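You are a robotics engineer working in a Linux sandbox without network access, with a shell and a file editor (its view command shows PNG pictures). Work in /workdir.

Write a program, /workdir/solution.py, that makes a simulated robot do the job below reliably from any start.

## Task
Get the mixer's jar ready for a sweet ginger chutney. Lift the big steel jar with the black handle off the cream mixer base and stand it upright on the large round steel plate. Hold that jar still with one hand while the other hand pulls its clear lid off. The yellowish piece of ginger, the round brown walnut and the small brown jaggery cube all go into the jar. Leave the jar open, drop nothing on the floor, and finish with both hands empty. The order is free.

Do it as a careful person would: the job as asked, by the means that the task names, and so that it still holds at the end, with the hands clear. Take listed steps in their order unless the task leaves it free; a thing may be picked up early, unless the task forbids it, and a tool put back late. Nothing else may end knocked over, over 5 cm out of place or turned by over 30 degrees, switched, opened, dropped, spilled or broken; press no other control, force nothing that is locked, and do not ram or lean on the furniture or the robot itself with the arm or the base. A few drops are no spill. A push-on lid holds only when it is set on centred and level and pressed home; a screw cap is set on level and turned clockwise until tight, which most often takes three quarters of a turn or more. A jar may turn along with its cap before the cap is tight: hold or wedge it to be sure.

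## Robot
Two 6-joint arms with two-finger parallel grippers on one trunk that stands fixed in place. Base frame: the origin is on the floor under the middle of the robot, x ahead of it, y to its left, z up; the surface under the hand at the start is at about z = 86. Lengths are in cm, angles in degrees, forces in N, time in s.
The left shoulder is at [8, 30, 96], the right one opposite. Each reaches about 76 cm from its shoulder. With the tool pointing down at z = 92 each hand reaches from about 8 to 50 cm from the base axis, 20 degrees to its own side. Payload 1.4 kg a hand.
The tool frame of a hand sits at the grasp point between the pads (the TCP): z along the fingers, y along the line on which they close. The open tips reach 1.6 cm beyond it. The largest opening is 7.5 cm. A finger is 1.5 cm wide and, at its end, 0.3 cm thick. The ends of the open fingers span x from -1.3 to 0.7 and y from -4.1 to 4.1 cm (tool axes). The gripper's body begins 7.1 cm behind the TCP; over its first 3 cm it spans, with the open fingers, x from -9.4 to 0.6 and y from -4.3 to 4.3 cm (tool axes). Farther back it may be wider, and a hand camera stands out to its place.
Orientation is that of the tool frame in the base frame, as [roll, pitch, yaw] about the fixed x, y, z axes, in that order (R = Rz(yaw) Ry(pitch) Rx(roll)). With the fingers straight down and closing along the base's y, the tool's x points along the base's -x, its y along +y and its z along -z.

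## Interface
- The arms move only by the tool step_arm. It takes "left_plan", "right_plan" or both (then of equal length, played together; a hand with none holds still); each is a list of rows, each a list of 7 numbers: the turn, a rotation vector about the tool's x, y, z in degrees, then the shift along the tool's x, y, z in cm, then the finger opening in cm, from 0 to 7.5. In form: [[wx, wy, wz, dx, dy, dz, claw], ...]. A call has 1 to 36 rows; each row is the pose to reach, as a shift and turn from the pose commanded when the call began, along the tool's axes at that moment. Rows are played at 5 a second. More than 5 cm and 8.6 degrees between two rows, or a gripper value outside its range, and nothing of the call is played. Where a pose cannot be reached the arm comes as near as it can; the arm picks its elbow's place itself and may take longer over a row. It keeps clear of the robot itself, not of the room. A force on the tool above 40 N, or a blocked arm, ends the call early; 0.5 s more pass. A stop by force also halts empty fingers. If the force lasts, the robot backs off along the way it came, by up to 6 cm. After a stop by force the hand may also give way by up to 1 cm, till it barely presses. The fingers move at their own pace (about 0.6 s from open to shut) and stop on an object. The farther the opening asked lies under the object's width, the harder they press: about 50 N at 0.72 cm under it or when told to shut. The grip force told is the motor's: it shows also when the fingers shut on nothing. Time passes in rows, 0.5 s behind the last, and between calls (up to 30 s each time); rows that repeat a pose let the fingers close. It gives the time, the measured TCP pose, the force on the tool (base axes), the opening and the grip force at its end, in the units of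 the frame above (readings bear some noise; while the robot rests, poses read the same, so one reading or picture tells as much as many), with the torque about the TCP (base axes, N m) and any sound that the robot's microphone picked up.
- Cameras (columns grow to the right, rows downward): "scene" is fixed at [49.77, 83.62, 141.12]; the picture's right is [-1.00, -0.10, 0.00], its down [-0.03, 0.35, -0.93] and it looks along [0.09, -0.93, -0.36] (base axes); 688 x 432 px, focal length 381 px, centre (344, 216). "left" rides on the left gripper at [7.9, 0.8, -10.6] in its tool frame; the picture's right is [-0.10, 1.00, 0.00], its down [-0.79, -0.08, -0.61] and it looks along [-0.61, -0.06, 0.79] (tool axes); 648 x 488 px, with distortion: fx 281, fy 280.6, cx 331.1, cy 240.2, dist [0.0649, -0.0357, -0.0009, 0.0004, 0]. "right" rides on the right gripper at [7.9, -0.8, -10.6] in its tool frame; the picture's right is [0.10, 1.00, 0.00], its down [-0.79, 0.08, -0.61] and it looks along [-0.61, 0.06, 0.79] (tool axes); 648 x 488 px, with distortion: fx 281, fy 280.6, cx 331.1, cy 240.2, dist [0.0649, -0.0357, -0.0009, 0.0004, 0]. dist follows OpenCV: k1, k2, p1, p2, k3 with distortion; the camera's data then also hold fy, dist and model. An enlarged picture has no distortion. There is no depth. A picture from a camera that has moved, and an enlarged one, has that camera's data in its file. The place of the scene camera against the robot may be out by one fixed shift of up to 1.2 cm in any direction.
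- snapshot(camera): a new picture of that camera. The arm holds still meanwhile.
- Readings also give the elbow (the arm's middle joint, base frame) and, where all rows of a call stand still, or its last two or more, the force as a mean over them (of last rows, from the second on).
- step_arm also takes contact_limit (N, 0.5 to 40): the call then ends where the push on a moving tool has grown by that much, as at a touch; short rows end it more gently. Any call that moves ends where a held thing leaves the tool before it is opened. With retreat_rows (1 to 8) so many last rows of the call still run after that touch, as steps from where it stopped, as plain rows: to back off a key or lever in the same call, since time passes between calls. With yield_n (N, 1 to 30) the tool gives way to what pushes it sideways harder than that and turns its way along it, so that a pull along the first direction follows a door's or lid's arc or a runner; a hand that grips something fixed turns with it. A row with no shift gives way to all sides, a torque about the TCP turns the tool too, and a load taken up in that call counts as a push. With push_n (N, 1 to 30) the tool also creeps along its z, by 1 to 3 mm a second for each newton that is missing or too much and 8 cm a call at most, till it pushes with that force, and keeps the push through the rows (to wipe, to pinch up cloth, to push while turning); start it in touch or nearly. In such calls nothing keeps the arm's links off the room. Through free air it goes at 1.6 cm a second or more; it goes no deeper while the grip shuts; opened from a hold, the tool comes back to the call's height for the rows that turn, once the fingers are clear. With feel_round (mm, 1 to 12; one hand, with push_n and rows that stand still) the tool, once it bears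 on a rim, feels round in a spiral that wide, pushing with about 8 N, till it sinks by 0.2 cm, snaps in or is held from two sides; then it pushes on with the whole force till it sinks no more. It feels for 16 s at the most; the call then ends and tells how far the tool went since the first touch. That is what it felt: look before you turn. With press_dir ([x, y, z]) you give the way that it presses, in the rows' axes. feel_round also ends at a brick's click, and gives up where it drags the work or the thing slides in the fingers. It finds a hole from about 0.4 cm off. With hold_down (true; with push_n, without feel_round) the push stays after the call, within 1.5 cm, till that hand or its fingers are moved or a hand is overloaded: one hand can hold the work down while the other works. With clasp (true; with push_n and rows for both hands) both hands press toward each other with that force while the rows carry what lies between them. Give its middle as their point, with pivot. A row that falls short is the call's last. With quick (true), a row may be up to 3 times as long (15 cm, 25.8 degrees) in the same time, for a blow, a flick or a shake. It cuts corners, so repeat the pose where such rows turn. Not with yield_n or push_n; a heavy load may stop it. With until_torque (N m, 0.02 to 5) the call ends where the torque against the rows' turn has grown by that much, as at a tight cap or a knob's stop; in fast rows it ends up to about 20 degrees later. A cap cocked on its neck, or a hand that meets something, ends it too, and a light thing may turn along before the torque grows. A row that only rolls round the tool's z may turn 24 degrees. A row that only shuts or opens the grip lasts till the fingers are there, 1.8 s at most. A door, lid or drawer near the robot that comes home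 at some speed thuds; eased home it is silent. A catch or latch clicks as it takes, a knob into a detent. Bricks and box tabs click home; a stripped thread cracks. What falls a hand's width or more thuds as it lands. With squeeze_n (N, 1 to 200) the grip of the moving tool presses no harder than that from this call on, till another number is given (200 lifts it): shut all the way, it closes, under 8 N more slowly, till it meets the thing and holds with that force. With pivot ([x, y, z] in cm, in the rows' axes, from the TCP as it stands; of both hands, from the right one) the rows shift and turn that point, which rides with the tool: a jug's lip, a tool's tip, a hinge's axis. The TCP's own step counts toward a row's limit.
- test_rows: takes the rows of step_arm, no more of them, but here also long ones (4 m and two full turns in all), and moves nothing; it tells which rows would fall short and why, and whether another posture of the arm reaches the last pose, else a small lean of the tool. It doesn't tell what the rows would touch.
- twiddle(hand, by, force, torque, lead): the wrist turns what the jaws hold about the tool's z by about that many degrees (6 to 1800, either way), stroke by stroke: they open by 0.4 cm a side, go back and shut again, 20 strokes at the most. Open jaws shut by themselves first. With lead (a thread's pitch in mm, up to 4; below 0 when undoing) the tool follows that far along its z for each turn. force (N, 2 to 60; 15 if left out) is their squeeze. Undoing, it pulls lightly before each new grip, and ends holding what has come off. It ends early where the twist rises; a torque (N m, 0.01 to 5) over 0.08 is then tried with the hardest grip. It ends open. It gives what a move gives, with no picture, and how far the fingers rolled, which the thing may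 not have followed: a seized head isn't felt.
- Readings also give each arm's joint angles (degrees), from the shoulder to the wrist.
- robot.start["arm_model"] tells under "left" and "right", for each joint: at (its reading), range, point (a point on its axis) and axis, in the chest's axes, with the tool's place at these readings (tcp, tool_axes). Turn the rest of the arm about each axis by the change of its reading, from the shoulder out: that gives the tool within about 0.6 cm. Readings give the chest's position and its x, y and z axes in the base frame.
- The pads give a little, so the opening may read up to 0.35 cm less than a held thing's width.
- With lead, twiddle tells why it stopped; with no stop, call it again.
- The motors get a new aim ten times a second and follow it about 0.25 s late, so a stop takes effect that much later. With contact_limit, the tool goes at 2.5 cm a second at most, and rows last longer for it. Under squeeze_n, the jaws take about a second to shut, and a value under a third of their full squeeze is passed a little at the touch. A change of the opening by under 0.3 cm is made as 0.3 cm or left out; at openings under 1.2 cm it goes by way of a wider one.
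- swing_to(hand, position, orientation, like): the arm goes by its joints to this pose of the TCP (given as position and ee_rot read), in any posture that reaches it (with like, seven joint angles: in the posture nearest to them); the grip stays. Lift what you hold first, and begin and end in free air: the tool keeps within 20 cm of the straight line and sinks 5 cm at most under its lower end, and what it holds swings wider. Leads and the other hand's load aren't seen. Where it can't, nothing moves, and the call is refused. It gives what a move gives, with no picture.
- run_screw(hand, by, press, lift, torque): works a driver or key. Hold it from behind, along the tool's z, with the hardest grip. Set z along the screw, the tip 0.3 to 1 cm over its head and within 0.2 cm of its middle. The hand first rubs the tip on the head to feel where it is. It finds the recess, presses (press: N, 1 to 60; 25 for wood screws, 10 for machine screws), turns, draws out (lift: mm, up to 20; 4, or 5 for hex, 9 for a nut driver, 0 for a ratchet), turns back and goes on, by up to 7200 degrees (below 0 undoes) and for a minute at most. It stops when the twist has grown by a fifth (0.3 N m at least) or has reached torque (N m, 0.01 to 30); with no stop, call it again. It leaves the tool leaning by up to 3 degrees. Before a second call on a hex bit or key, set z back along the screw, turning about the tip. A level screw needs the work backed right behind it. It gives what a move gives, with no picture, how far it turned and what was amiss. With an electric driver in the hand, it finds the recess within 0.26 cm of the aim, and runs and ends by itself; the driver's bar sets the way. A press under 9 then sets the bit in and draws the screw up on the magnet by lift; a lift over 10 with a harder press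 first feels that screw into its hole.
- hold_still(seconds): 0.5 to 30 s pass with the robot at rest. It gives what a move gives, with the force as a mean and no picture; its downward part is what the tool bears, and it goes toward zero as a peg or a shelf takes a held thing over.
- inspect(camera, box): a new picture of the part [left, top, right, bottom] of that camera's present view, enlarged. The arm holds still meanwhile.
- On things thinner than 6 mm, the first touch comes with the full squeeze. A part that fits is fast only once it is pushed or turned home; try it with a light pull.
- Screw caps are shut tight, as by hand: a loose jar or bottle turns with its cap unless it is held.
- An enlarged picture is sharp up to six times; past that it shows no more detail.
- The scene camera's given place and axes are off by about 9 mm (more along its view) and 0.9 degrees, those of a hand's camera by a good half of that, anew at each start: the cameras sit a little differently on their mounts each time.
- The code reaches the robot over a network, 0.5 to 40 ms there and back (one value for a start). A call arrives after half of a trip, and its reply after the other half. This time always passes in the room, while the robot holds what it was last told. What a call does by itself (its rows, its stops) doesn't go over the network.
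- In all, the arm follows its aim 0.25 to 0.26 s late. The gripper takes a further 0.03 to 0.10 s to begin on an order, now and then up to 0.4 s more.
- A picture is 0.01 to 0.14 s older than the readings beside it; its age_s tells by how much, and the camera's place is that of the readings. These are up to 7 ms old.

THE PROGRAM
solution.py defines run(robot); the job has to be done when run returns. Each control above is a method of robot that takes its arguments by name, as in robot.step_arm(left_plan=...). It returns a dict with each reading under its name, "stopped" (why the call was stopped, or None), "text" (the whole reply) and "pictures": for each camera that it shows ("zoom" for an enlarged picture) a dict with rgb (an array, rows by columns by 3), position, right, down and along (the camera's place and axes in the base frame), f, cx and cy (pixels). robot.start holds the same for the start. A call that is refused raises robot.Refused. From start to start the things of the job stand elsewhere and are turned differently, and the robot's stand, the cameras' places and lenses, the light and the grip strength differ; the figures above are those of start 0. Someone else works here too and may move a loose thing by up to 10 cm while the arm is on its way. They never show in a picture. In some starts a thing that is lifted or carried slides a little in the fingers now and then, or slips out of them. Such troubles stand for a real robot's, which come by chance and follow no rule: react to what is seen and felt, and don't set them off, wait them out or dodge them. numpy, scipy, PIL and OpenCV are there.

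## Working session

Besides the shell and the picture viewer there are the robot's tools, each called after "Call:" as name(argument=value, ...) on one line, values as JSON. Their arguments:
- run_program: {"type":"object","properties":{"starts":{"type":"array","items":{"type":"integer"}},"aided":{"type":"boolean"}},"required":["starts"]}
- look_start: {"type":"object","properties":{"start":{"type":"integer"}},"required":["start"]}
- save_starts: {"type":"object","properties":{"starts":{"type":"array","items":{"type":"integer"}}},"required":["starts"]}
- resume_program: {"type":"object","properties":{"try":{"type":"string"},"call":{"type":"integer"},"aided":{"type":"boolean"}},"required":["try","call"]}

Start 0 reads:
time_s: 0.0
left_position: [39.83, 29.75, 88.54]
left_ee_rot: [-179.7, 0.4, 179.4]
left_ft_force: [0.4, -0.1, 0.0]
left_moment: [-0.03, 0.0, -0.01]
left_finger_gap: 7.49
left_grasp_force: 0.0
left_joint angles: [0.3, 26.7, 0.0, 93.2, 59.8, 89.7, -0.3]
left_elbow: [19.8, 29.9, 119.6]
right_position: [39.71, -29.9, 88.39]
right_ee_rot: [-179.9, 0.0, -179.5]
right_ft_force: [0.7, 0.3, 0.4]
right_moment: [-0.04, -0.01, -0.02]
right_finger_gap: 7.49
right_grasp_force: 0.0
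right_joint angles: [0.3, 26.8, 0.0, 93.4, 59.8, 90.1, -0.2]
right_elbow: [19.9, -29.89, 119.62]
chest position: [0.01, 0.02, 95.99]
chest axes: [[1.0, 0.0, 0.0], [0.0, 1.0, 0.0], [0.0, 0.0, 1.0]]
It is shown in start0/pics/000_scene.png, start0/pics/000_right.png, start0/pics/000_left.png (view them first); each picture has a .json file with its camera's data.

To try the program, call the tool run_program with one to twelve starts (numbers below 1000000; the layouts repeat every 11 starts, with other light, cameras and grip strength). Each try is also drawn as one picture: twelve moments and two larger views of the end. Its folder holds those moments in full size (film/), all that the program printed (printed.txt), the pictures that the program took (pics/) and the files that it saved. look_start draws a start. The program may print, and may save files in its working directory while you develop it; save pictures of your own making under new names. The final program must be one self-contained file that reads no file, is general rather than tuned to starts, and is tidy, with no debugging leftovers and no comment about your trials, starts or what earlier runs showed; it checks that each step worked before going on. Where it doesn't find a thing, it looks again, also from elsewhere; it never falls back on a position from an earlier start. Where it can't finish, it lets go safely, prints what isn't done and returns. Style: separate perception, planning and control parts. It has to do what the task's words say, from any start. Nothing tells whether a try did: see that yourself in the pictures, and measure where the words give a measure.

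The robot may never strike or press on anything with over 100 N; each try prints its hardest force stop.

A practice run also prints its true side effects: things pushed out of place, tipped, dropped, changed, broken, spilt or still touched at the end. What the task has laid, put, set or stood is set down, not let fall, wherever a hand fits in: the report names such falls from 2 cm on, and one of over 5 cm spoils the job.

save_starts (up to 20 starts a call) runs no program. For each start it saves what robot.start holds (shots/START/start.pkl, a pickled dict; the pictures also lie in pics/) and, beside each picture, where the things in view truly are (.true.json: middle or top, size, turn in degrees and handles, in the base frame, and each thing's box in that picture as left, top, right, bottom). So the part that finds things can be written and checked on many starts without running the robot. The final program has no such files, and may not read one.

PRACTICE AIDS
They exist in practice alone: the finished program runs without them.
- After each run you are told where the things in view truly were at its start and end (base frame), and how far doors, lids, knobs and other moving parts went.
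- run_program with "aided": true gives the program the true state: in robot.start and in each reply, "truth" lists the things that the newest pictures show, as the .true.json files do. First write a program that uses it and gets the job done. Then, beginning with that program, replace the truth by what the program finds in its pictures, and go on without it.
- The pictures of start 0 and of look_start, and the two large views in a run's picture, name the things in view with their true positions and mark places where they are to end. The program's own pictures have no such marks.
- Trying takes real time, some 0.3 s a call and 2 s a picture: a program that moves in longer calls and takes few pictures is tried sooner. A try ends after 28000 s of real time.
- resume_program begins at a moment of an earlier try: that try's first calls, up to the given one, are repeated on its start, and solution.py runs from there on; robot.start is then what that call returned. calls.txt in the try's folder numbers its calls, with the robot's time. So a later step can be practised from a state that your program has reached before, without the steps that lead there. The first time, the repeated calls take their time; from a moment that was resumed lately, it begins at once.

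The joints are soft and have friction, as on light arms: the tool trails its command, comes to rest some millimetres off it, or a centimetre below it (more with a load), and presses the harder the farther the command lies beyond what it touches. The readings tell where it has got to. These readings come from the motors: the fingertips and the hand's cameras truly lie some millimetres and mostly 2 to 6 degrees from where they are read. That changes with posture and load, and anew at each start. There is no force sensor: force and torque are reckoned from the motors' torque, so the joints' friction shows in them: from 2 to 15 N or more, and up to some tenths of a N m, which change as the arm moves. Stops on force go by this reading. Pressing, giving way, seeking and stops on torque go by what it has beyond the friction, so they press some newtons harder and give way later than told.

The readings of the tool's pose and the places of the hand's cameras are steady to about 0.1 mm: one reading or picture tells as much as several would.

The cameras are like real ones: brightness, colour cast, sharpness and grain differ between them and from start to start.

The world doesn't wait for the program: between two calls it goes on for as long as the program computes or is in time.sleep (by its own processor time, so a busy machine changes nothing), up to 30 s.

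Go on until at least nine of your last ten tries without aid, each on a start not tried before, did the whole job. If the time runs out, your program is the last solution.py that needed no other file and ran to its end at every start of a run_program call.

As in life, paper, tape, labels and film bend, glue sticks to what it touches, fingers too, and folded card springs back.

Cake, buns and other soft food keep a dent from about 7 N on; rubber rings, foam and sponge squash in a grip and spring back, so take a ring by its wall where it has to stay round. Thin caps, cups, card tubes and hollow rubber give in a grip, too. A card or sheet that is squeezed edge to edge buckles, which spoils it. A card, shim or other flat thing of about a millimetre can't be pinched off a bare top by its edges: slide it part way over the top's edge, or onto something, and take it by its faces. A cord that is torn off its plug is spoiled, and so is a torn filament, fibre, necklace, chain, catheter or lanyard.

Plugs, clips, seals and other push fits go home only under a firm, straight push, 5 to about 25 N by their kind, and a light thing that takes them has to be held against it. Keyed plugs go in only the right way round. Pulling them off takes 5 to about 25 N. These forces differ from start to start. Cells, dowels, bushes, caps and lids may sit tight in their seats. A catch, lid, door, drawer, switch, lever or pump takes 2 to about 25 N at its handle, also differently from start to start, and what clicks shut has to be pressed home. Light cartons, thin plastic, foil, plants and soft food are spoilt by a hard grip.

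```bash
cd /workdir; ls -laR . | head -50; cat start0/pics/*.json; nproc; free -g; python3 -c "import sys,cv2,scipy,numpy;print(sys.version,cv2.__version__,scipy.__version__,numpy.__version__)"; pip list 2>/dev/null
```

```text
.:
total 16
drwxr-xr-x  4 agent agent 4096 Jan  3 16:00 .
drwxr-xr-x 22 root  root  4096 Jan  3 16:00 ..
drwxr-xr-x  2 agent agent 4096 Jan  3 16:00 pics
drwxr-xr-x  3 agent agent 4096 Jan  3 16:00 start0

./pics:
total 8
drwxr-xr-x 2 agent agent 4096 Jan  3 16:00 .
drwxr-xr-x 4 agent agent 4096 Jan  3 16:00 ..

./start0:
total 12
drwxr-xr-x 3 agent agent 4096 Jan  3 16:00 .
drwxr-xr-x 4 agent agent 4096 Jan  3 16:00 ..
drwxr-xr-x 2 agent agent 4096 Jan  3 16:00 pics

./start0/pics:
total 1276
drwxr-xr-x 2 agent agent   4096 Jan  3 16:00 .
drwxr-xr-x 3 agent agent   4096 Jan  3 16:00 ..
-rw-r--r-- 1 agent agent    276 Jan  1  1970 000_left.json
-rw-r--r-- 1 agent agent 367234 Jan  1  1970 000_left.png
-rw-r--r-- 1 agent agent    276 Jan  1  1970 000_right.json
-rw-r--r-- 1 agent agent 373274 Jan  1  1970 000_right.png
-rw-r--r-- 1 agent agent    194 Jan  1  1970 000_scene.json
-rw-r--r-- 1 agent agent 538827 Jan  1  1970 000_scene.png
{"position": [31.78, 30.68, 99.07], "right": [0.1063, 0.9943, -0.0047], "down": [0.7825, -0.0807, 0.6173], "along": [0.6134, -0.0693, -0.7866], "f": 281.0, "cx": 331.1, "cy": 240.2, "fy": 280.6, "dist": [0.0649, -0.0357, -0.0009, 0.0004, 0], "model": "radial", "age_s": 0.046}{"position": [31.74, -30.75, 99.05], "right": [-0.1081, 0.9942, -0.0022], "down": [0.7862, 0.0868, 0.6117], "along": [0.6083, 0.0644, -0.7911], "f": 281.0, "cx": 331.1, "cy": 240.2, "fy": 280.6, "dist": [0.0649, -0.0357, -0.0009, 0.0004, 0], "model": "radial", "age_s": 0.042}{"position": [49.77, 83.62, 141.12], "right": [-0.9953, -0.0963, 0.0],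 "down": [-0.0343, 0.3545, -0.9344], "along": [0.09, -0.9301, -0.3562], "f": 380.7, "cx": 344.0, "cy": 216.0, "age_s": 0.03}2
               total        used        free      shared  buff/cache   available
Mem:               3           0           3           0           0           3
Swap:              0           0           0
3.13.15 (main, Aug  5 2026, 12:25:43) [GCC 15.3.0] 4.12.0 1.16.1 2.3.5
```

View /workdir/start0/pics/000_scene.png

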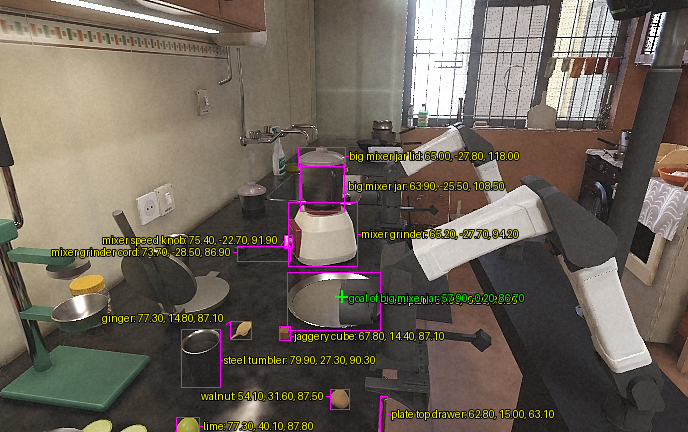

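View /workdir/start0/pics/000_right.png

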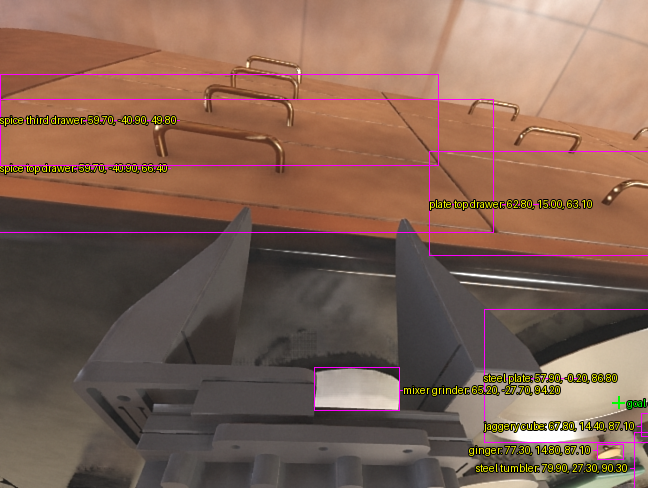

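View /workdir/start0/pics/000_left.png

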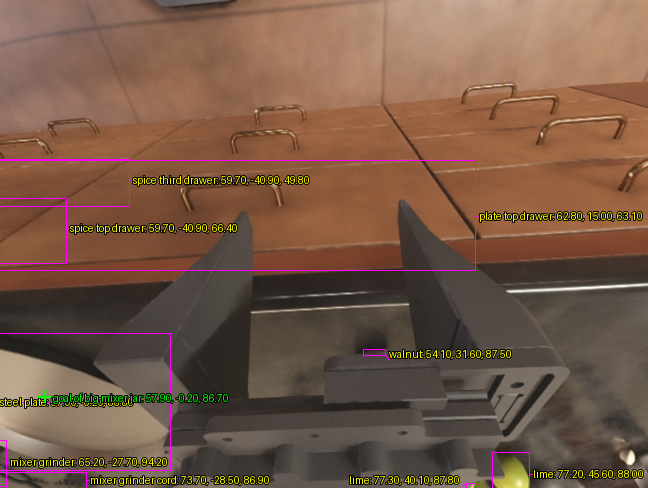

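Call:
save_starts(starts=[0,1,2,3,4,5,6,7,8,9,10,11,12,13,14,15,16,17,18,19])

```text
shots/0: start.pkl, pics/000_scene.true.json, pics/000_right.true.json, pics/000_left.true.json
shots/1: start.pkl, pics/000_scene.true.json, pics/000_right.true.json, pics/000_left.true.json
shots/2: start.pkl, pics/000_scene.true.json, pics/000_right.true.json, pics/000_left.true.json
start 3: the simulator could not run this start; take another
shots/4: start.pkl, pics/000_scene.true.json, pics/000_right.true.json, pics/000_left.true.json
shots/5: start.pkl, pics/000_scene.true.json, pics/000_right.true.json, pics/000_left.true.json
shots/6: start.pkl, pics/000_scene.true.json, pics/000_right.true.json, pics/000_left.true.json
shots/7: start.pkl, pics/000_scene.true.json, pics/000_right.true.json, pics/000_left.true.json
shots/8: start.pkl, pics/000_scene.true.json, pics/000_right.true.json, pics/000_left.true.json
shots/9: start.pkl, pics/000_scene.true.json, pics/000_right.true.json, pics/000_left.true.json
shots/10: start.pkl, pics/000_scene.true.json, pics/000_right.true.json, pics/000_left.true.json
shots/11: start.pkl, pics/000_scene.true.json, pics/000_right.true.json, pics/000_left.true.json
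shots/12: start.pkl, pics/000_scene.true.json, pics/000_right.true.json, pics/000_left.true.json
shots/13: start.pkl, pics/000_scene.true.json, pics/000_right.true.json, pics/000_left.true.json
start 14: the simulator could not run this start; take another
shots/15: start.pkl, pics/000_scene.true.json, pics/000_right.true.json, pics/000_left.true.json
shots/16: start.pkl, pics/000_scene.true.json, pics/000_right.true.json, pics/000_left.true.json
shots/17: start.pkl, pics/000_scene.true.json, pics/000_right.true.json, pics/000_left.true.json
shots/18: start.pkl, pics/000_scene.true.json, pics/000_right.true.json, pics/000_left.true.json
shots/19: start.pkl, pics/000_scene.true.json, pics/000_right.true.json, pics/000_left.true.json
```

```bash
cd /workdir; ls -R shots/0; cat shots/0/pics/000_scene.true.json; echo; python3 -c "
import pickle
s=pickle.load(open('shots/0/start.pkl','rb'))
for k,v in s.items():
    if k=='pictures':
        for c,p in v.items():
            print(c,{a:(b if a!='rgb' else b.shape) for a,b in p.items()})
    else: print(k,repr(v))
"
```

```text
shots/0:
pics
start.pkl

shots/0/pics:
000_left.json
000_left.png
000_left.true.json
000_right.json
000_right.png
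000_right.true.json
000_scene.json
000_scene.png
000_scene.true.json
{"time_s": 0.0, "things": [{"name": "big mixer jar", "centre": [63.9, -25.5, 108.5], "size": [18.3, 13.2, 15.0], "yaw": 116.0, "tilt": 0, "foot_top_z": [101.0, 116.0], "handles": [[60.4, -18.2, 110.4]], "box": [300, 163, 344, 211]}, {"name": "steel plate", "centre": [57.9, -0.2, 86.8], "size": [25.0, 23.8, 1.6], "yaw": 176.0, "tilt": 0, "foot_top_z": [86.0, 87.6], "box": [287, 272, 380, 330]}, {"name": "ginger", "centre": [77.3, 14.8, 87.1], "size": [6.8, 3.2, 2.3], "yaw": -114.0, "tilt": 0, "foot_top_z": [86.0, 88.3], "box": [230, 321, 251, 339]}, {"name": "walnut", "centre": [54.1, 31.6, 87.5], "size": [3.2, 3.6, 3.0], "yaw": 63.0, "tilt": 0, "foot_top_z": [86.0, 89.0], "box": [330, 389, 349, 409]}, {"name": "jaggery cube", "centre": [67.8, 14.4, 87.1], "size": [2.6, 2.2, 2.2], "yaw": -87.0, "tilt": 0, "foot_top_z": [86.0, 88.2], "box": [279, 326, 290, 340]}, {"name": "mixer grinder", "centre": [65.2, -27.7, 94.2], "size": [19.6, 20.0, 16.4], "yaw": 116.0, "tilt": 0, "foot_top_z": [86.0, 102.4], "box": [288, 202, 357, 266]}, {"name": "spice top drawer", "centre": [59.7, -40.9, 66.4], "handles": [[41.7, -39.7, 69.0]], "moves": "slides", "axis": [-1.0, 0.07, 0.0], "now": 0.0, "shut_open": [0.0, 40.0]}, {"name": "mixer grinder cord", "centre": [73.7, -28.5, 86.9], "corners": [[56.6, -34.4, 86.9], [90.4, -20.1, 88.8], [89.8, -18.3, 88.2], [55.9, -32.5, 88.6]], "top_z": 89.0, "box": [237, 246, 290, 261]}, {"name": "mixer speed knob", "centre": [75.4, -22.7, 91.9], "handles": [[75.7, -22.5, 91.9]], "moves": "turns", "axis": [-0.9, -0.44, 0.0], "pivot": [74.2, -23.3, 91.9], "now": -60.0, "shut_open": [-60.0, 60.0], "box": [284, 235, 292, 248]}, {"name": "plate top drawer", "centre": [62.8, 15.0, 63.1], "handles":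 [[45.6, 16.2, 66.3]], "moves": "slides", "axis": [-1.0, 0.07, 0.0], "now": 0.0, "shut_open": [0.0, 40.0], "box": [380, 396, 387, 432]}, {"name": "big mixer jar lid", "centre": [65.0, -27.8, 118.0], "size": [13.8, 13.8, 4.0], "yaw": 116.0, "tilt": 0, "foot_top_z": [116.0, 120.0], "box": [298, 147, 345, 166]}, {"name": "lime", "centre": [77.3, 40.1, 87.8], "size": [3.5, 3.5, 3.6], "yaw": -61.0, "tilt": 0, "foot_top_z": [86.0, 89.6], "box": [176, 417, 199, 432]}, {"name": "steel tumbler", "centre": [79.9, 27.3, 90.3], "size": [6.8, 6.5, 8.5], "yaw": 176.0, "tilt": 0, "foot_top_z": [86.0, 94.5], "box": [181, 329, 220, 387]}, {"name": "lime", "centre": [77.2, 45.6, 88.0], "size": [4.0, 4.0, 4.1], "yaw": -49.0, "tilt": 0, "foot_top_z": [86.0, 90.1]}, {"name": "spice third drawer", "centre": [59.7, -40.9, 49.8], "handles": [[41.7, -39.7, 52.4]], "moves": "slides", "axis": [-1.0, 0.07, 0.0], "now": 0.0, "shut_open": [0.0, 40.0]}]}
stopped None
text 'time_s: 0.0\nleft_position: [39.83, 29.75, 88.54]\nleft_ee_rot: [-179.7, 0.4, 179.4]\nleft_ft_force: [0.4, -0.1, 0.0]\nleft_moment: [-0.03, 0.0, -0.01]\nleft_finger_gap: 7.49\nleft_grasp_force: 0.0\nleft_joint angles: [0.3, 26.7, 0.0, 93.2, 59.8, 89.7, -0.3]\nleft_elbow: [19.8, 29.9, 119.6]\nright_position: [39.71, -29.9, 88.39]\nright_ee_rot: [-179.9, 0.0, -179.5]\nright_ft_force: [0.7, 0.3, 0.4]\nright_moment: [-0.04, -0.01, -0.02]\nright_finger_gap: 7.49\nright_grasp_force: 0.0\nright_joint angles: [0.3, 26.8, 0.0, 93.4, 59.8, 90.1, -0.2]\nright_elbow: [19.9, -29.89, 119.62]\nchest position: [0.01, 0.02, 95.99]\nchest axes: [[1.0, 0.0, 0.0], [0.0, 1.0, 0.0], [0.0, 0.0, 1.0]]'
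time_s 0.0
left_position [39.83, 29.75, 88.54]
left_ee_rot [-179.7, 0.4, 179.4]
left_ft_force [0.4, -0.1, 0.0]
left_moment [-0.03, 0.0, -0.01]
left_finger_gap 7.49
left_grasp_force 0.0
left_joint angles [0.3, 26.7, 0.0, 93.2, 59.8, 89.7, -0.3]
left_elbow [19.8, 29.9, 119.6]
right_position [39.71, -29.9, 88.39]
right_ee_rot [-179.9, 0.0, -179.5]
right_ft_force [0.7, 0.3, 0.4]
right_moment [-0.04, -0.01, -0.02]
right_finger_gap 7.49
right_grasp_force 0.0
right_joint angles [0.3, 26.8, 0.0, 93.4, 59.8, 90.1, -0.2]
right_elbow [19.9, -29.89, 119.62]
chest position [0.01, 0.02, 95.99]
chest axes [[1.0, 0.0, 0.0], [0.0, 1.0, 0.0], [0.0, 0.0, 1.0]]
scene {'position': array([ 49.77,  83.62, 141.12]), 'right': array([-0.9953, -0.0963,  0.    ]), 'down': array([-0.0343,  0.3545, -0.9344]), 'along': array([ 0.09  , -0.9301, -0.3562]), 'f': 380.7, 'cx': 344.0, 'cy': 216.0, 'age_s': 0.03, 'rgb': (432, 688, 3)}
right {'position': array([ 31.74, -30.75,  99.05]), 'right': array([-0.1081,  0.9942, -0.0022]), 'down': array([0.7862, 0.0868, 0.6117]), 'along': array([ 0.6083,  0.0644, -0.7911]), 'f': 281.0, 'cx': 331.1, 'cy': 240.2, 'fy': 280.6, 'dist': array([ 0.0649, -0.0357, -0.0009,  0.0004,  0.    ]), 'model': 'radial', 'age_s': 0.042, 'rgb': (488, 648, 3)}
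left {'position': array([31.78, 30.68, 99.07]), 'right': array([ 0.1063,  0.9943, -0.0047]), 'down': array([ 0.7825, -0.0807,  0.6173]), 'along': array([ 0.6134, -0.0693, -0.7866]), 'f': 281.0, 'cx': 331.1, 'cy': 240.2, 'fy': 280.6, 'dist': array([ 0.0649, -0.0357, -0.0009,  0.0004,  0.    ]), 'model': 'radial', 'age_s': 0.046, 'rgb': (488, 648, 3)}
arm_model {'left': {'at': [0.31, 26.66, 0.0, 93.19, 59.79, 89.69, -0.25], 'range': [[-148.0, 173.0], [-88.0, 118.0], [0.0, 0.0], [2.0, 175.0], [-88.0, 88.0], [2.0, 178.0], [-118.0, 118.0]], 'point': [[6.0, 30.0, -4.09], [8.0, 29.99, 0.0], [8.0, 29.99, 0.0], [19.85, 29.92, 23.59], [44.08, 29.79, 16.6], [48.08, 29.77, 9.22], [44.15, 29.77, 5.67]], 'axis': [[0.0, 0.0, -1.0], [0.0055, 1.0, 0.0], [0.0, 0.0, 0.0], [0.0055, 1.0, 0.0], [0.0055, 1.0, 0.0], [1.0, -0.0055, 0.0062], [-0.0061, 0.0055, 1.0]], 'slides': [False, False, False, False, False, False, False], 'tcp': [39.83, 29.74, -7.46], 'tool_axes': [[-0.9999, 0.0099, -0.0062], [0.0099, 0.9999, -0.0055], [0.0061, -0.0055, -1.0]]}, 'right': {'at': [0.29, 26.81, 0.0, 93.37, 59.83, 90.14, -0.24], 'range': [[-148.0, 173.0], [-88.0, 118.0], [0.0, 0.0], [2.0, 175.0], [-88.0, 88.0], [2.0, 178.0], [-118.0, 118.0]], 'point': [[6.0, -30.0, -4.09], [8.0, -29.99, 0.0], [8.0, -29.99, 0.0], [19.91, -29.93, 23.56], [44.1, -29.81, 16.43], [48.05, -29.79, 9.03], [44.1, -29.82, 5.5]], 'axis': [[0.0, 0.0, 1.0], [-0.005, 1.0, 0.0], [0.0, 0.0, 0.0], [-0.005, 1.0, 0.0], [-0.005, 1.0, 0.0], [-1.0, -0.005, 0.0001], [-0.0001, -0.0024, -1.0]], 'slides': [False, False, False, False, False, False, False], 'tcp': [39.7, -29.89, -7.6], 'tool_axes': [[-1.0, -0.0093, 0.0001], [-0.0093, 1.0, -0.0024], [-0.0001, -0.0024, -1.0]]}}
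```

View /workdir/shots/0/pics/000_scene.png

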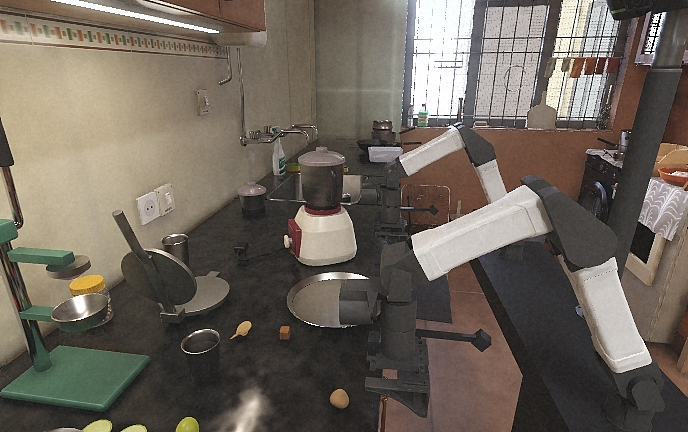

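```bash
cd /workdir; mkdir -p tools v; cat > tools/lay.py <<'E'
import json,glob,pickle,numpy as np
for s in sorted(int(p.split('/')[1]) for p in glob.glob('shots/*/start.pkl')):
    T={}
    for c in ['scene','left','right']:
        for t in json.load(open(f'shots/{s}/pics/000_{c}.true.json'))['things']:
            T.setdefault(t['name'],t)
    st=pickle.load(open(f'shots/{s}/start.pkl','rb'))
    p=st['pictures']['scene']
    print('==',s,'cam',p['position'],p['along'],p['f'], st['left_position'],st['right_position'],st['chest position'])
    for n in ['big mixer jar','big mixer jar lid','mixer grinder','steel plate','ginger','walnut','jaggery cube','steel tumbler']:
        t=T.get(n)
        if t: print('   ',n,t['centre'],t['size'],t['yaw'],t.get('foot_top_z'),t.get('handles',''))
    print('    others',[(n,t['centre']) for n,t in T.items() if n not in ['big mixer jar','big mixer jar lid','mixer grinder','steel plate','ginger','walnut','jaggery cube','steel tumbler'] and 'drawer' not in n and 'mixer' not in n])
E
python3 tools/lay.py
python3 -c "
from PIL import Image
ss=[0,1,2,4,5,6,7,8,9,10,11,12]
for k in range(2):
    im=Image.new('RGB',(688*2,432*3))
    for i,s in enumerate(ss[k*6:k*6+6]):
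        im.paste(Image.open(f'shots/{s}/pics/000_scene.png'),((i%2)*688,(i//2)*432))
    im.save(f'v/m{k}.png')
"
```

```text
== 0 cam [ 49.77  83.62 141.12] [ 0.09   -0.9301 -0.3562] 380.7 [39.83, 29.75, 88.54] [39.71, -29.9, 88.39] [0.01, 0.02, 95.99]
    big mixer jar [63.9, -25.5, 108.5] [18.3, 13.2, 15.0] 116.0 [101.0, 116.0] [[60.4, -18.2, 110.4]]
    big mixer jar lid [65.0, -27.8, 118.0] [13.8, 13.8, 4.0] 116.0 [116.0, 120.0] 
    mixer grinder [65.2, -27.7, 94.2] [19.6, 20.0, 16.4] 116.0 [86.0, 102.4] 
    steel plate [57.9, -0.2, 86.8] [25.0, 23.8, 1.6] 176.0 [86.0, 87.6] 
    ginger [77.3, 14.8, 87.1] [6.8, 3.2, 2.3] -114.0 [86.0, 88.3] 
    walnut [54.1, 31.6, 87.5] [3.2, 3.6, 3.0] 63.0 [86.0, 89.0] 
    jaggery cube [67.8, 14.4, 87.1] [2.6, 2.2, 2.2] -87.0 [86.0, 88.2] 
    steel tumbler [79.9, 27.3, 90.3] [6.8, 6.5, 8.5] 176.0 [86.0, 94.5] 
    others [('lime', [77.3, 40.1, 87.8])]
== 1 cam [ 12.   116.32 162.54] [ 0.3355 -0.8573 -0.3906] 549.7 [39.64, 30.21, 88.52] [39.76, -29.81, 88.42] [0.01, -0.02, 95.99]
    big mixer jar [66.8, -16.5, 108.5] [18.3, 13.2, 15.0] 119.0 [101.0, 116.0] [[62.9, -9.5, 110.4]]
    big mixer jar lid [68.0, -18.7, 118.0] [13.8, 13.8, 4.0] 119.0 [116.0, 120.0] 
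    mixer grinder [68.2, -18.6, 94.2] [19.6, 20.0, 16.4] 119.0 [86.0, 102.4] 
    steel plate [59.4, 8.4, 86.8] [25.0, 23.8, 1.6] 179.0 [86.0, 87.6] 
    ginger [56.3, 38.7, 87.1] [6.8, 3.2, 2.3] 136.0 [86.0, 88.3] 
    walnut [58.2, 30.4, 87.5] [3.2, 3.6, 3.0] -26.0 [86.0, 89.0] 
    jaggery cube [65.3, 25.1, 87.1] [2.6, 2.2, 2.2] -128.0 [86.0, 88.2] 
    steel tumbler [79.7, 37.1, 90.3] [6.8, 6.5, 8.5] 179.0 [86.0, 94.5] 
    others [('lime', [76.4, 49.7, 87.8])]
== 2 cam [ 80.59 101.22 133.16] [-0.3368 -0.8968 -0.2869] 382.0 [39.75, 30.32, 88.55] [39.72, -30.01, 88.4] [-0.01, 0.01, 96.0]
    big mixer jar [67.2, -10.6, 108.5] [18.3, 13.2, 15.0] 125.0 [101.0, 116.0] [[62.6, -4.0, 110.4]]
    big mixer jar lid [68.7, -12.7, 118.0] [13.8, 13.8, 4.0] 125.0 [116.0, 120.0] 
    mixer grinder [68.8, -12.6, 94.2] [19.6, 20.0, 16.4] 125.0 [86.0, 102.4] 
    steel plate [57.4, 13.4, 86.8] [25.0, 23.8, 1.6] -175.0 [86.0, 87.6] 
    ginger [62.5, 50.3, 87.1] [6.8, 3.2, 2.3] 170.0 [86.0, 88.3] 
    walnut [48.5, 48.3, 87.5] [3.2, 3.6, 3.0] -96.0 [86.0, 89.0] 
    jaggery cube [47.9, 39.2, 87.1] [2.6, 2.2, 2.2] -59.0 [86.0, 88.2] 
    steel tumbler [74.8, 44.0, 90.3] [6.8, 6.5, 8.5] -175.0 [86.0, 94.5] 
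    others [('lime', [70.3, 56.2, 87.8])]
== 4 cam [ 75.58  84.57 137.22] [-0.0653 -0.9564 -0.2846] 430.8 [39.8, 29.96, 88.48] [39.7, -29.92, 88.39] [-0.01, 0.02, 96.0]
    big mixer jar [67.4, -30.6, 108.5] [18.3, 13.2, 15.0] 113.0 [101.0, 116.0] [[64.3, -23.2, 110.4]]
    big mixer jar lid [68.4, -33.0, 118.0] [13.8, 13.8, 4.0] 113.0 [116.0, 120.0] 
    mixer grinder [68.6, -32.9, 94.2] [19.6, 20.0, 16.4] 113.0 [86.0, 102.4] 
    steel plate [75.2, -5.1, 86.8] [25.0, 23.8, 1.6] 79.0 [86.0, 87.6] 
    ginger [76.1, 17.8, 87.1] [6.8, 3.2, 2.3] 85.0 [86.0, 88.3] 
    walnut [59.0, 3.2, 87.5] [3.2, 3.6, 3.0] 92.0 [86.0, 89.0] 
    jaggery cube [66.3, 23.1, 87.1] [2.6, 2.2, 2.2] -154.0 [86.0, 88.2] 
    others [('lime', [84.1, 34.1, 87.8])]
== 5 cam [ 57.49  80.27 148.87] [ 0.0069 -0.9105 -0.4133] 387.8 [39.95, 29.76, 90.17] [39.76, -29.94, 88.43] [0.02, -0.01, 96.0]
    big mixer jar [72.2, -26.9, 108.5] [18.3, 13.2, 15.0] 124.0 [101.0, 116.0] [[67.6, -20.2, 110.4]]
    big mixer jar lid [73.6, -28.9, 118.0] [13.8, 13.8, 4.0] 124.0 [116.0, 120.0] 
    mixer grinder [73.8, -28.8, 94.2] [19.6, 20.0, 16.4] 124.0 [86.0, 102.4] 
    steel plate [62.6, -2.7, 86.8] [25.0, 23.8, 1.6] -176.0 [86.0, 87.6] 
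    ginger [72.7, 16.8, 87.1] [6.8, 3.2, 2.3] -17.0 [86.0, 88.3] 
    walnut [66.8, 26.2, 87.5] [3.2, 3.6, 3.0] -106.0 [86.0, 89.0] 
    jaggery cube [59.0, 14.8, 87.1] [2.6, 2.2, 2.2] -49.0 [86.0, 88.2] 
    steel tumbler [80.4, 27.7, 90.3] [6.8, 6.5, 8.5] -176.0 [86.0, 94.5] 
    others []
== 6 cam [-59.77  86.66 156.  ] [ 0.7932 -0.4318 -0.4293] 430.1 [39.83, 30.0, 88.58] [39.83, -29.89, 88.43] [0.0, -0.0, 95.99]
    big mixer jar [56.2, 40.5, 108.5] [18.3, 13.2, 15.0] 171.0 [101.0, 116.0] [[48.3, 41.8, 110.4]]
    big mixer jar lid [58.7, 40.1, 118.0] [13.8, 13.8, 4.0] 171.0 [116.0, 120.0] 
    mixer grinder [58.8, 40.3, 94.2] [19.6, 20.0, 16.4] 171.0 [86.0, 102.4] 
    steel plate [32.1, 50.3, 86.8] [25.0, 23.8, 1.6] -129.0 [86.0, 87.6] 
    ginger [9.3, 78.4, 87.1] [6.8, 3.2, 2.3] 172.0 [86.0, 88.3] 
    walnut [14.2, 53.0, 87.5] [3.2, 3.6, 3.0] 172.0 [86.0, 89.0] 
    jaggery cube [23.7, 65.2, 87.1] [2.6, 2.2, 2.2] 114.0 [86.0, 88.2] 
    others []
== 7 cam [ 54.37 -79.68 153.23] [ 0.0331  0.928  -0.3712] 567.1 [39.71, 29.8, 88.5] [39.72, -29.85, 88.42] [0.01, -0.01, 96.0]
    big mixer jar [67.7, -20.9, 108.5] [18.3, 13.2, 15.0] 122.0 [101.0, 116.0] [[63.5, -14.1, 110.4]]
    big mixer jar lid [69.0, -23.1, 118.0] [13.8, 13.8, 4.0] 122.0 [116.0, 120.0] 
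    mixer grinder [69.2, -23.0, 94.2] [19.6, 20.0, 16.4] 122.0 [86.0, 102.4] 
    steel plate [59.3, 3.6, 86.8] [25.0, 23.8, 1.6] -178.0 [86.0, 87.6] 
    ginger [62.8, 36.6, 87.1] [6.8, 3.2, 2.3] 121.0 [86.0, 88.3] 
    walnut [55.4, 25.0, 87.5] [3.2, 3.6, 3.0] -11.0 [86.0, 89.0] 
    jaggery cube [62.4, 29.6, 87.1] [2.6, 2.2, 2.2] 147.0 [86.0, 88.2] 
    steel tumbler [78.5, 33.2, 90.3] [6.8, 6.5, 8.5] -178.0 [86.0, 94.5] 
    others [('lime', [74.6, 45.6, 87.8])]
== 8 cam [ 61.07  81.19 144.92] [ 0.0019 -0.9218 -0.3876] 380.9 [39.73, 30.25, 88.6] [39.86, -30.26, 88.44] [-0.01, -0.01, 96.0]
    big mixer jar [66.2, -30.1, 108.5] [18.3, 13.2, 15.0] 113.0 [101.0, 116.0] [[63.1, -22.7, 110.4]]
    big mixer jar lid [67.2, -32.4, 118.0] [13.8, 13.8, 4.0] 113.0 [116.0, 120.0] 
    mixer grinder [67.4, -32.3, 94.2] [19.6, 20.0, 16.4] 113.0 [86.0, 102.4] 
    steel plate [67.3, -3.5, 86.8] [25.0, 23.8, 1.6] -97.0 [86.0, 87.6] 
    ginger [64.4, 18.3, 87.1] [6.8, 3.2, 2.3] -21.0 [86.0, 88.3] 
    walnut [60.1, 28.8, 87.5] [3.2, 3.6, 3.0] -75.0 [86.0, 89.0] 
    jaggery cube [54.5, 14.7, 87.1] [2.6, 2.2, 2.2] 130.0 [86.0, 88.2] 
    others [('lime', [82.8, 34.7, 87.8])]
== 9 cam [ 96.41 158.46 164.98] [-0.2329 -0.9189 -0.3184] 593.5 [39.85, 29.71, 88.49] [39.71, -29.67, 88.37] [-0.01, 0.01, 96.02]
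    big mixer jar [66.6, -18.4, 108.5] [18.3, 13.2, 15.0] 119.0 [101.0, 116.0] [[62.7, -11.3, 110.4]]
    big mixer jar lid [67.8, -20.6, 118.0] [13.8, 13.8, 4.0] 119.0 [116.0, 120.0] 
    mixer grinder [68.0, -20.5, 94.2] [19.6, 20.0, 16.4] 119.0 [86.0, 102.4] 
    steel plate [59.5, 7.5, 86.8] [25.0, 23.8, 1.6] 2.0 [86.0, 87.6] 
    ginger [70.3, 35.3, 87.1] [6.8, 3.2, 2.3] -151.0 [86.0, 88.3] 
    walnut [56.4, 26.0, 87.5] [3.2, 3.6, 3.0] -87.0 [86.0, 89.0] 
    jaggery cube [63.2, 34.1, 87.1] [2.6, 2.2, 2.2] 62.0 [86.0, 88.2] 
    steel tumbler [80.0, 35.2, 90.3] [6.8, 6.5, 8.5] 179.0 [86.0, 94.5] 
    others [('lime', [76.8, 47.7, 87.8])]
== 10 cam [  33.1  -110.12  166.18] [ 0.2381  0.9022 -0.3596] 593.5 [39.39, 29.73, 89.26] [39.72, -29.71, 88.37] [0.02, -0.01, 96.0]
    big mixer jar [75.0, -18.0, 108.5] [18.3, 13.2, 15.0] -9.0 [101.0, 116.0] [[83.0, -19.2, 110.4]]
    mixer grinder [72.4, -17.3, 94.2] [19.6, 20.0, 16.4] 121.0 [86.0, 102.4] 
    steel plate [62.6, 9.3, 86.8] [25.0, 23.8, 1.6] -179.0 [86.0, 87.6] 
    ginger [60.9, 30.5, 87.1] [6.8, 3.2, 2.3] -8.0 [86.0, 88.3] 
    walnut [57.7, 37.2, 87.5] [3.2, 3.6, 3.0] -62.0 [86.0, 89.0] 
    jaggery cube [68.1, 28.4, 87.1] [2.6, 2.2, 2.2] -86.0 [86.0, 88.2] 
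    steel tumbler [81.9, 38.8, 90.3] [6.8, 6.5, 8.5] -179.0 [86.0, 94.5] 
    others [('lime', [78.1, 51.2, 87.8])]
== 11 cam [ 39.24  79.04 150.38] [ 0.2052 -0.8722 -0.444 ] 368.0 [39.83, 29.73, 88.54] [39.68, -29.89, 88.39] [-0.01, -0.0, 95.99]
    big mixer jar [63.9, -25.5, 108.5] [18.3, 13.2, 15.0] 116.0 [101.0, 116.0] [[60.4, -18.2, 110.4]]
    big mixer jar lid [65.0, -27.8, 118.0] [13.8, 13.8, 4.0] 116.0 [116.0, 120.0] 
    mixer grinder [65.2, -27.7, 94.2] [19.6, 20.0, 16.4] 116.0 [86.0, 102.4] 
    steel plate [57.9, -0.2, 86.8] [25.0, 23.8, 1.6] 176.0 [86.0, 87.6] 
    ginger [77.3, 14.8, 87.1] [6.8, 3.2, 2.3] -114.0 [86.0, 88.3] 
    walnut [54.1, 31.6, 87.5] [3.2, 3.6, 3.0] 63.0 [86.0, 89.0] 
    jaggery cube [67.8, 14.4, 87.1] [2.6, 2.2, 2.2] -87.0 [86.0, 88.2] 
    steel tumbler [79.9, 27.3, 90.3] [6.8, 6.5, 8.5] 176.0 [86.0, 94.5] 
    others [('lime', [77.3, 40.1, 87.8])]
== 12 cam [ 42.31  92.32 146.34] [ 0.1231 -0.9102 -0.3954] 384.8 [39.65, 30.21, 88.51] [39.76, -29.78, 88.43] [-0.0, 0.01, 95.99]
    big mixer jar [66.8, -16.5, 108.5] [18.3, 13.2, 15.0] 119.0 [101.0, 116.0] [[62.9, -9.5, 110.4]]
    big mixer jar lid [68.0, -18.7, 118.0] [13.8, 13.8, 4.0] 119.0 [116.0, 120.0] 
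    mixer grinder [68.2, -18.6, 94.2] [19.6, 20.0, 16.4] 119.0 [86.0, 102.4] 
    steel plate [59.4, 8.4, 86.8] [25.0, 23.8, 1.6] 179.0 [86.0, 87.6] 
    ginger [56.3, 38.7, 87.1] [6.8, 3.2, 2.3] 136.0 [86.0, 88.3] 
    walnut [58.2, 30.4, 87.5] [3.2, 3.6, 3.0] -26.0 [86.0, 89.0] 
    jaggery cube [65.3, 25.1, 87.1] [2.6, 2.2, 2.2] -128.0 [86.0, 88.2] 
    steel tumbler [79.7, 37.1, 90.3] [6.8, 6.5, 8.5] 179.0 [86.0, 94.5] 
    others [('lime', [76.4, 49.7, 87.8])]
== 13 cam [-56.66  83.94 136.24] [ 0.8347 -0.5228 -0.1729] 593.5 [39.74, 29.74, 88.54] [39.73, -30.01, 88.4] [0.0, -0.01, 96.0]
    big mixer jar [67.2, -10.6, 108.5] [18.3, 13.2, 15.0] 125.0 [101.0, 116.0] [[62.6, -4.0, 110.4]]
    big mixer jar lid [68.7, -12.7, 118.0] [13.8, 13.8, 4.0] 125.0 [116.0, 120.0] 
    mixer grinder [68.8, -12.6, 94.2] [19.6, 20.0, 16.4] 125.0 [86.0, 102.4] 
    steel plate [57.4, 13.4, 86.8] [25.0, 23.8, 1.6] -175.0 [86.0, 87.6] 
    ginger [62.5, 50.3, 87.1] [6.8, 3.2, 2.3] 170.0 [86.0, 88.3] 
    walnut [48.5, 48.3, 87.5] [3.2, 3.6, 3.0] -96.0 [86.0, 89.0] 
    jaggery cube [47.9, 39.2, 87.1] [2.6, 2.2, 2.2] -59.0 [86.0, 88.2] 
    steel tumbler [74.8, 44.0, 90.3] [6.8, 6.5, 8.5] -175.0 [86.0, 94.5] 
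    others [('lime', [70.3, 56.2, 87.8])]
== 15 cam [ 65.96  84.51 142.57] [ 0.023  -0.9428 -0.3326] 424.2 [39.78, 30.25, 88.55] [39.69, -30.16, 88.41] [-0.0, 0.02, 96.01]
    big mixer jar [67.4, -30.6, 108.5] [18.3, 13.2, 15.0] 113.0 [101.0, 116.0] [[64.3, -23.2, 110.4]]
    big mixer jar lid [68.4, -33.0, 118.0] [13.8, 13.8, 4.0] 113.0 [116.0, 120.0] 
    mixer grinder [68.6, -32.9, 94.2] [19.6, 20.0, 16.4] 113.0 [86.0, 102.4] 
    steel plate [75.2, -5.1, 86.8] [25.0, 23.8, 1.6] 79.0 [86.0, 87.6] 
    ginger [76.1, 17.8, 87.1] [6.8, 3.2, 2.3] 85.0 [86.0, 88.3] 
    walnut [59.0, 3.2, 87.5] [3.2, 3.6, 3.0] 92.0 [86.0, 89.0] 
    jaggery cube [66.3, 23.1, 87.1] [2.6, 2.2, 2.2] -154.0 [86.0, 88.2] 
    others [('lime', [84.1, 34.1, 87.8])]
== 16 cam [ 65.1   81.54 144.25] [-0.068  -0.9257 -0.3722] 390.6 [39.98, 29.75, 90.16] [39.76, -29.95, 88.43] [-0.01, -0.0, 96.0]
    big mixer jar [72.2, -26.9, 108.5] [18.3, 13.2, 15.0] 124.0 [101.0, 116.0] [[67.6, -20.2, 110.4]]
    big mixer jar lid [73.6, -28.9, 118.0] [13.8, 13.8, 4.0] 124.0 [116.0, 120.0] 
    mixer grinder [73.8, -28.8, 94.2] [19.6, 20.0, 16.4] 124.0 [86.0, 102.4] 
    steel plate [62.6, -2.7, 86.8] [25.0, 23.8, 1.6] -176.0 [86.0, 87.6] 
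    ginger [72.7, 16.8, 87.1] [6.8, 3.2, 2.3] -17.0 [86.0, 88.3] 
    walnut [66.8, 26.2, 87.5] [3.2, 3.6, 3.0] -106.0 [86.0, 89.0] 
    jaggery cube [59.0, 14.8, 87.1] [2.6, 2.2, 2.2] -49.0 [86.0, 88.2] 
    steel tumbler [80.4, 27.7, 90.3] [6.8, 6.5, 8.5] -176.0 [86.0, 94.5] 
    others []
== 17 cam [-72.01  64.13 153.26] [ 0.8971 -0.2385 -0.3718] 483.2 [39.82, 30.23, 88.63] [39.82, -29.89, 88.42] [-0.0, 0.01, 96.0]
    big mixer jar [56.2, 40.5, 108.5] [18.3, 13.2, 15.0] 171.0 [101.0, 116.0] [[48.3, 41.8, 110.4]]
    big mixer jar lid [58.7, 40.1, 118.0] [13.8, 13.8, 4.0] 171.0 [116.0, 120.0] 
    mixer grinder [58.8, 40.3, 94.2] [19.6, 20.0, 16.4] 171.0 [86.0, 102.4] 
    steel plate [32.1, 50.3, 86.8] [25.0, 23.8, 1.6] -129.0 [86.0, 87.6] 
    ginger [9.3, 78.4, 87.1] [6.8, 3.2, 2.3] 172.0 [86.0, 88.3] 
    walnut [14.2, 53.0, 87.5] [3.2, 3.6, 3.0] 172.0 [86.0, 89.0] 
    jaggery cube [23.7, 65.2, 87.1] [2.6, 2.2, 2.2] 114.0 [86.0, 88.2] 
    others []
== 18 cam [ 79.5  121.94 153.63] [-0.1736 -0.9235 -0.342 ] 534.8 [39.73, 29.83, 88.5] [39.71, -29.84, 88.41] [-0.01, 0.01, 95.99]
    big mixer jar [67.7, -20.9, 108.5] [18.3, 13.2, 15.0] 122.0 [101.0, 116.0] [[63.5, -14.1, 110.4]]
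    big mixer jar lid [69.0, -23.1, 118.0] [13.8, 13.8, 4.0] 122.0 [116.0, 120.0] 
    mixer grinder [69.2, -23.0, 94.2] [19.6, 20.0, 16.4] 122.0 [86.0, 102.4] 
    steel plate [59.3, 3.6, 86.8] [25.0, 23.8, 1.6] -178.0 [86.0, 87.6] 
    ginger [62.8, 36.6, 87.1] [6.8, 3.2, 2.3] 121.0 [86.0, 88.3] 
    walnut [55.4, 25.0, 87.5] [3.2, 3.6, 3.0] -11.0 [86.0, 89.0] 
    jaggery cube [62.4, 29.6, 87.1] [2.6, 2.2, 2.2] 147.0 [86.0, 88.2] 
    steel tumbler [78.5, 33.2, 90.3] [6.8, 6.5, 8.5] -178.0 [86.0, 94.5] 
    others [('lime', [74.6, 45.6, 87.8])]
== 19 cam [ 76.44  80.59 135.87] [-0.1713 -0.9374 -0.3032] 391.1 [39.75, 29.99, 88.55] [39.82, -29.94, 88.43] [-0.0, 0.01, 96.01]
    big mixer jar [66.2, -30.1, 108.5] [18.3, 13.2, 15.0] 113.0 [101.0, 116.0] [[63.1, -22.7, 110.4]]
    big mixer jar lid [67.2, -32.4, 118.0] [13.8, 13.8, 4.0] 113.0 [116.0, 120.0] 
    mixer grinder [67.4, -32.3, 94.2] [19.6, 20.0, 16.4] 113.0 [86.0, 102.4] 
    steel plate [67.3, -3.5, 86.8] [25.0, 23.8, 1.6] -97.0 [86.0, 87.6] 
    ginger [64.4, 18.3, 87.1] [6.8, 3.2, 2.3] -21.0 [86.0, 88.3] 
    walnut [60.1, 28.8, 87.5] [3.2, 3.6, 3.0] -75.0 [86.0, 89.0] 
    jaggery cube [54.5, 14.7, 87.1] [2.6, 2.2, 2.2] 130.0 [86.0, 88.2] 
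    others [('lime', [82.8, 34.7, 87.8])]
```

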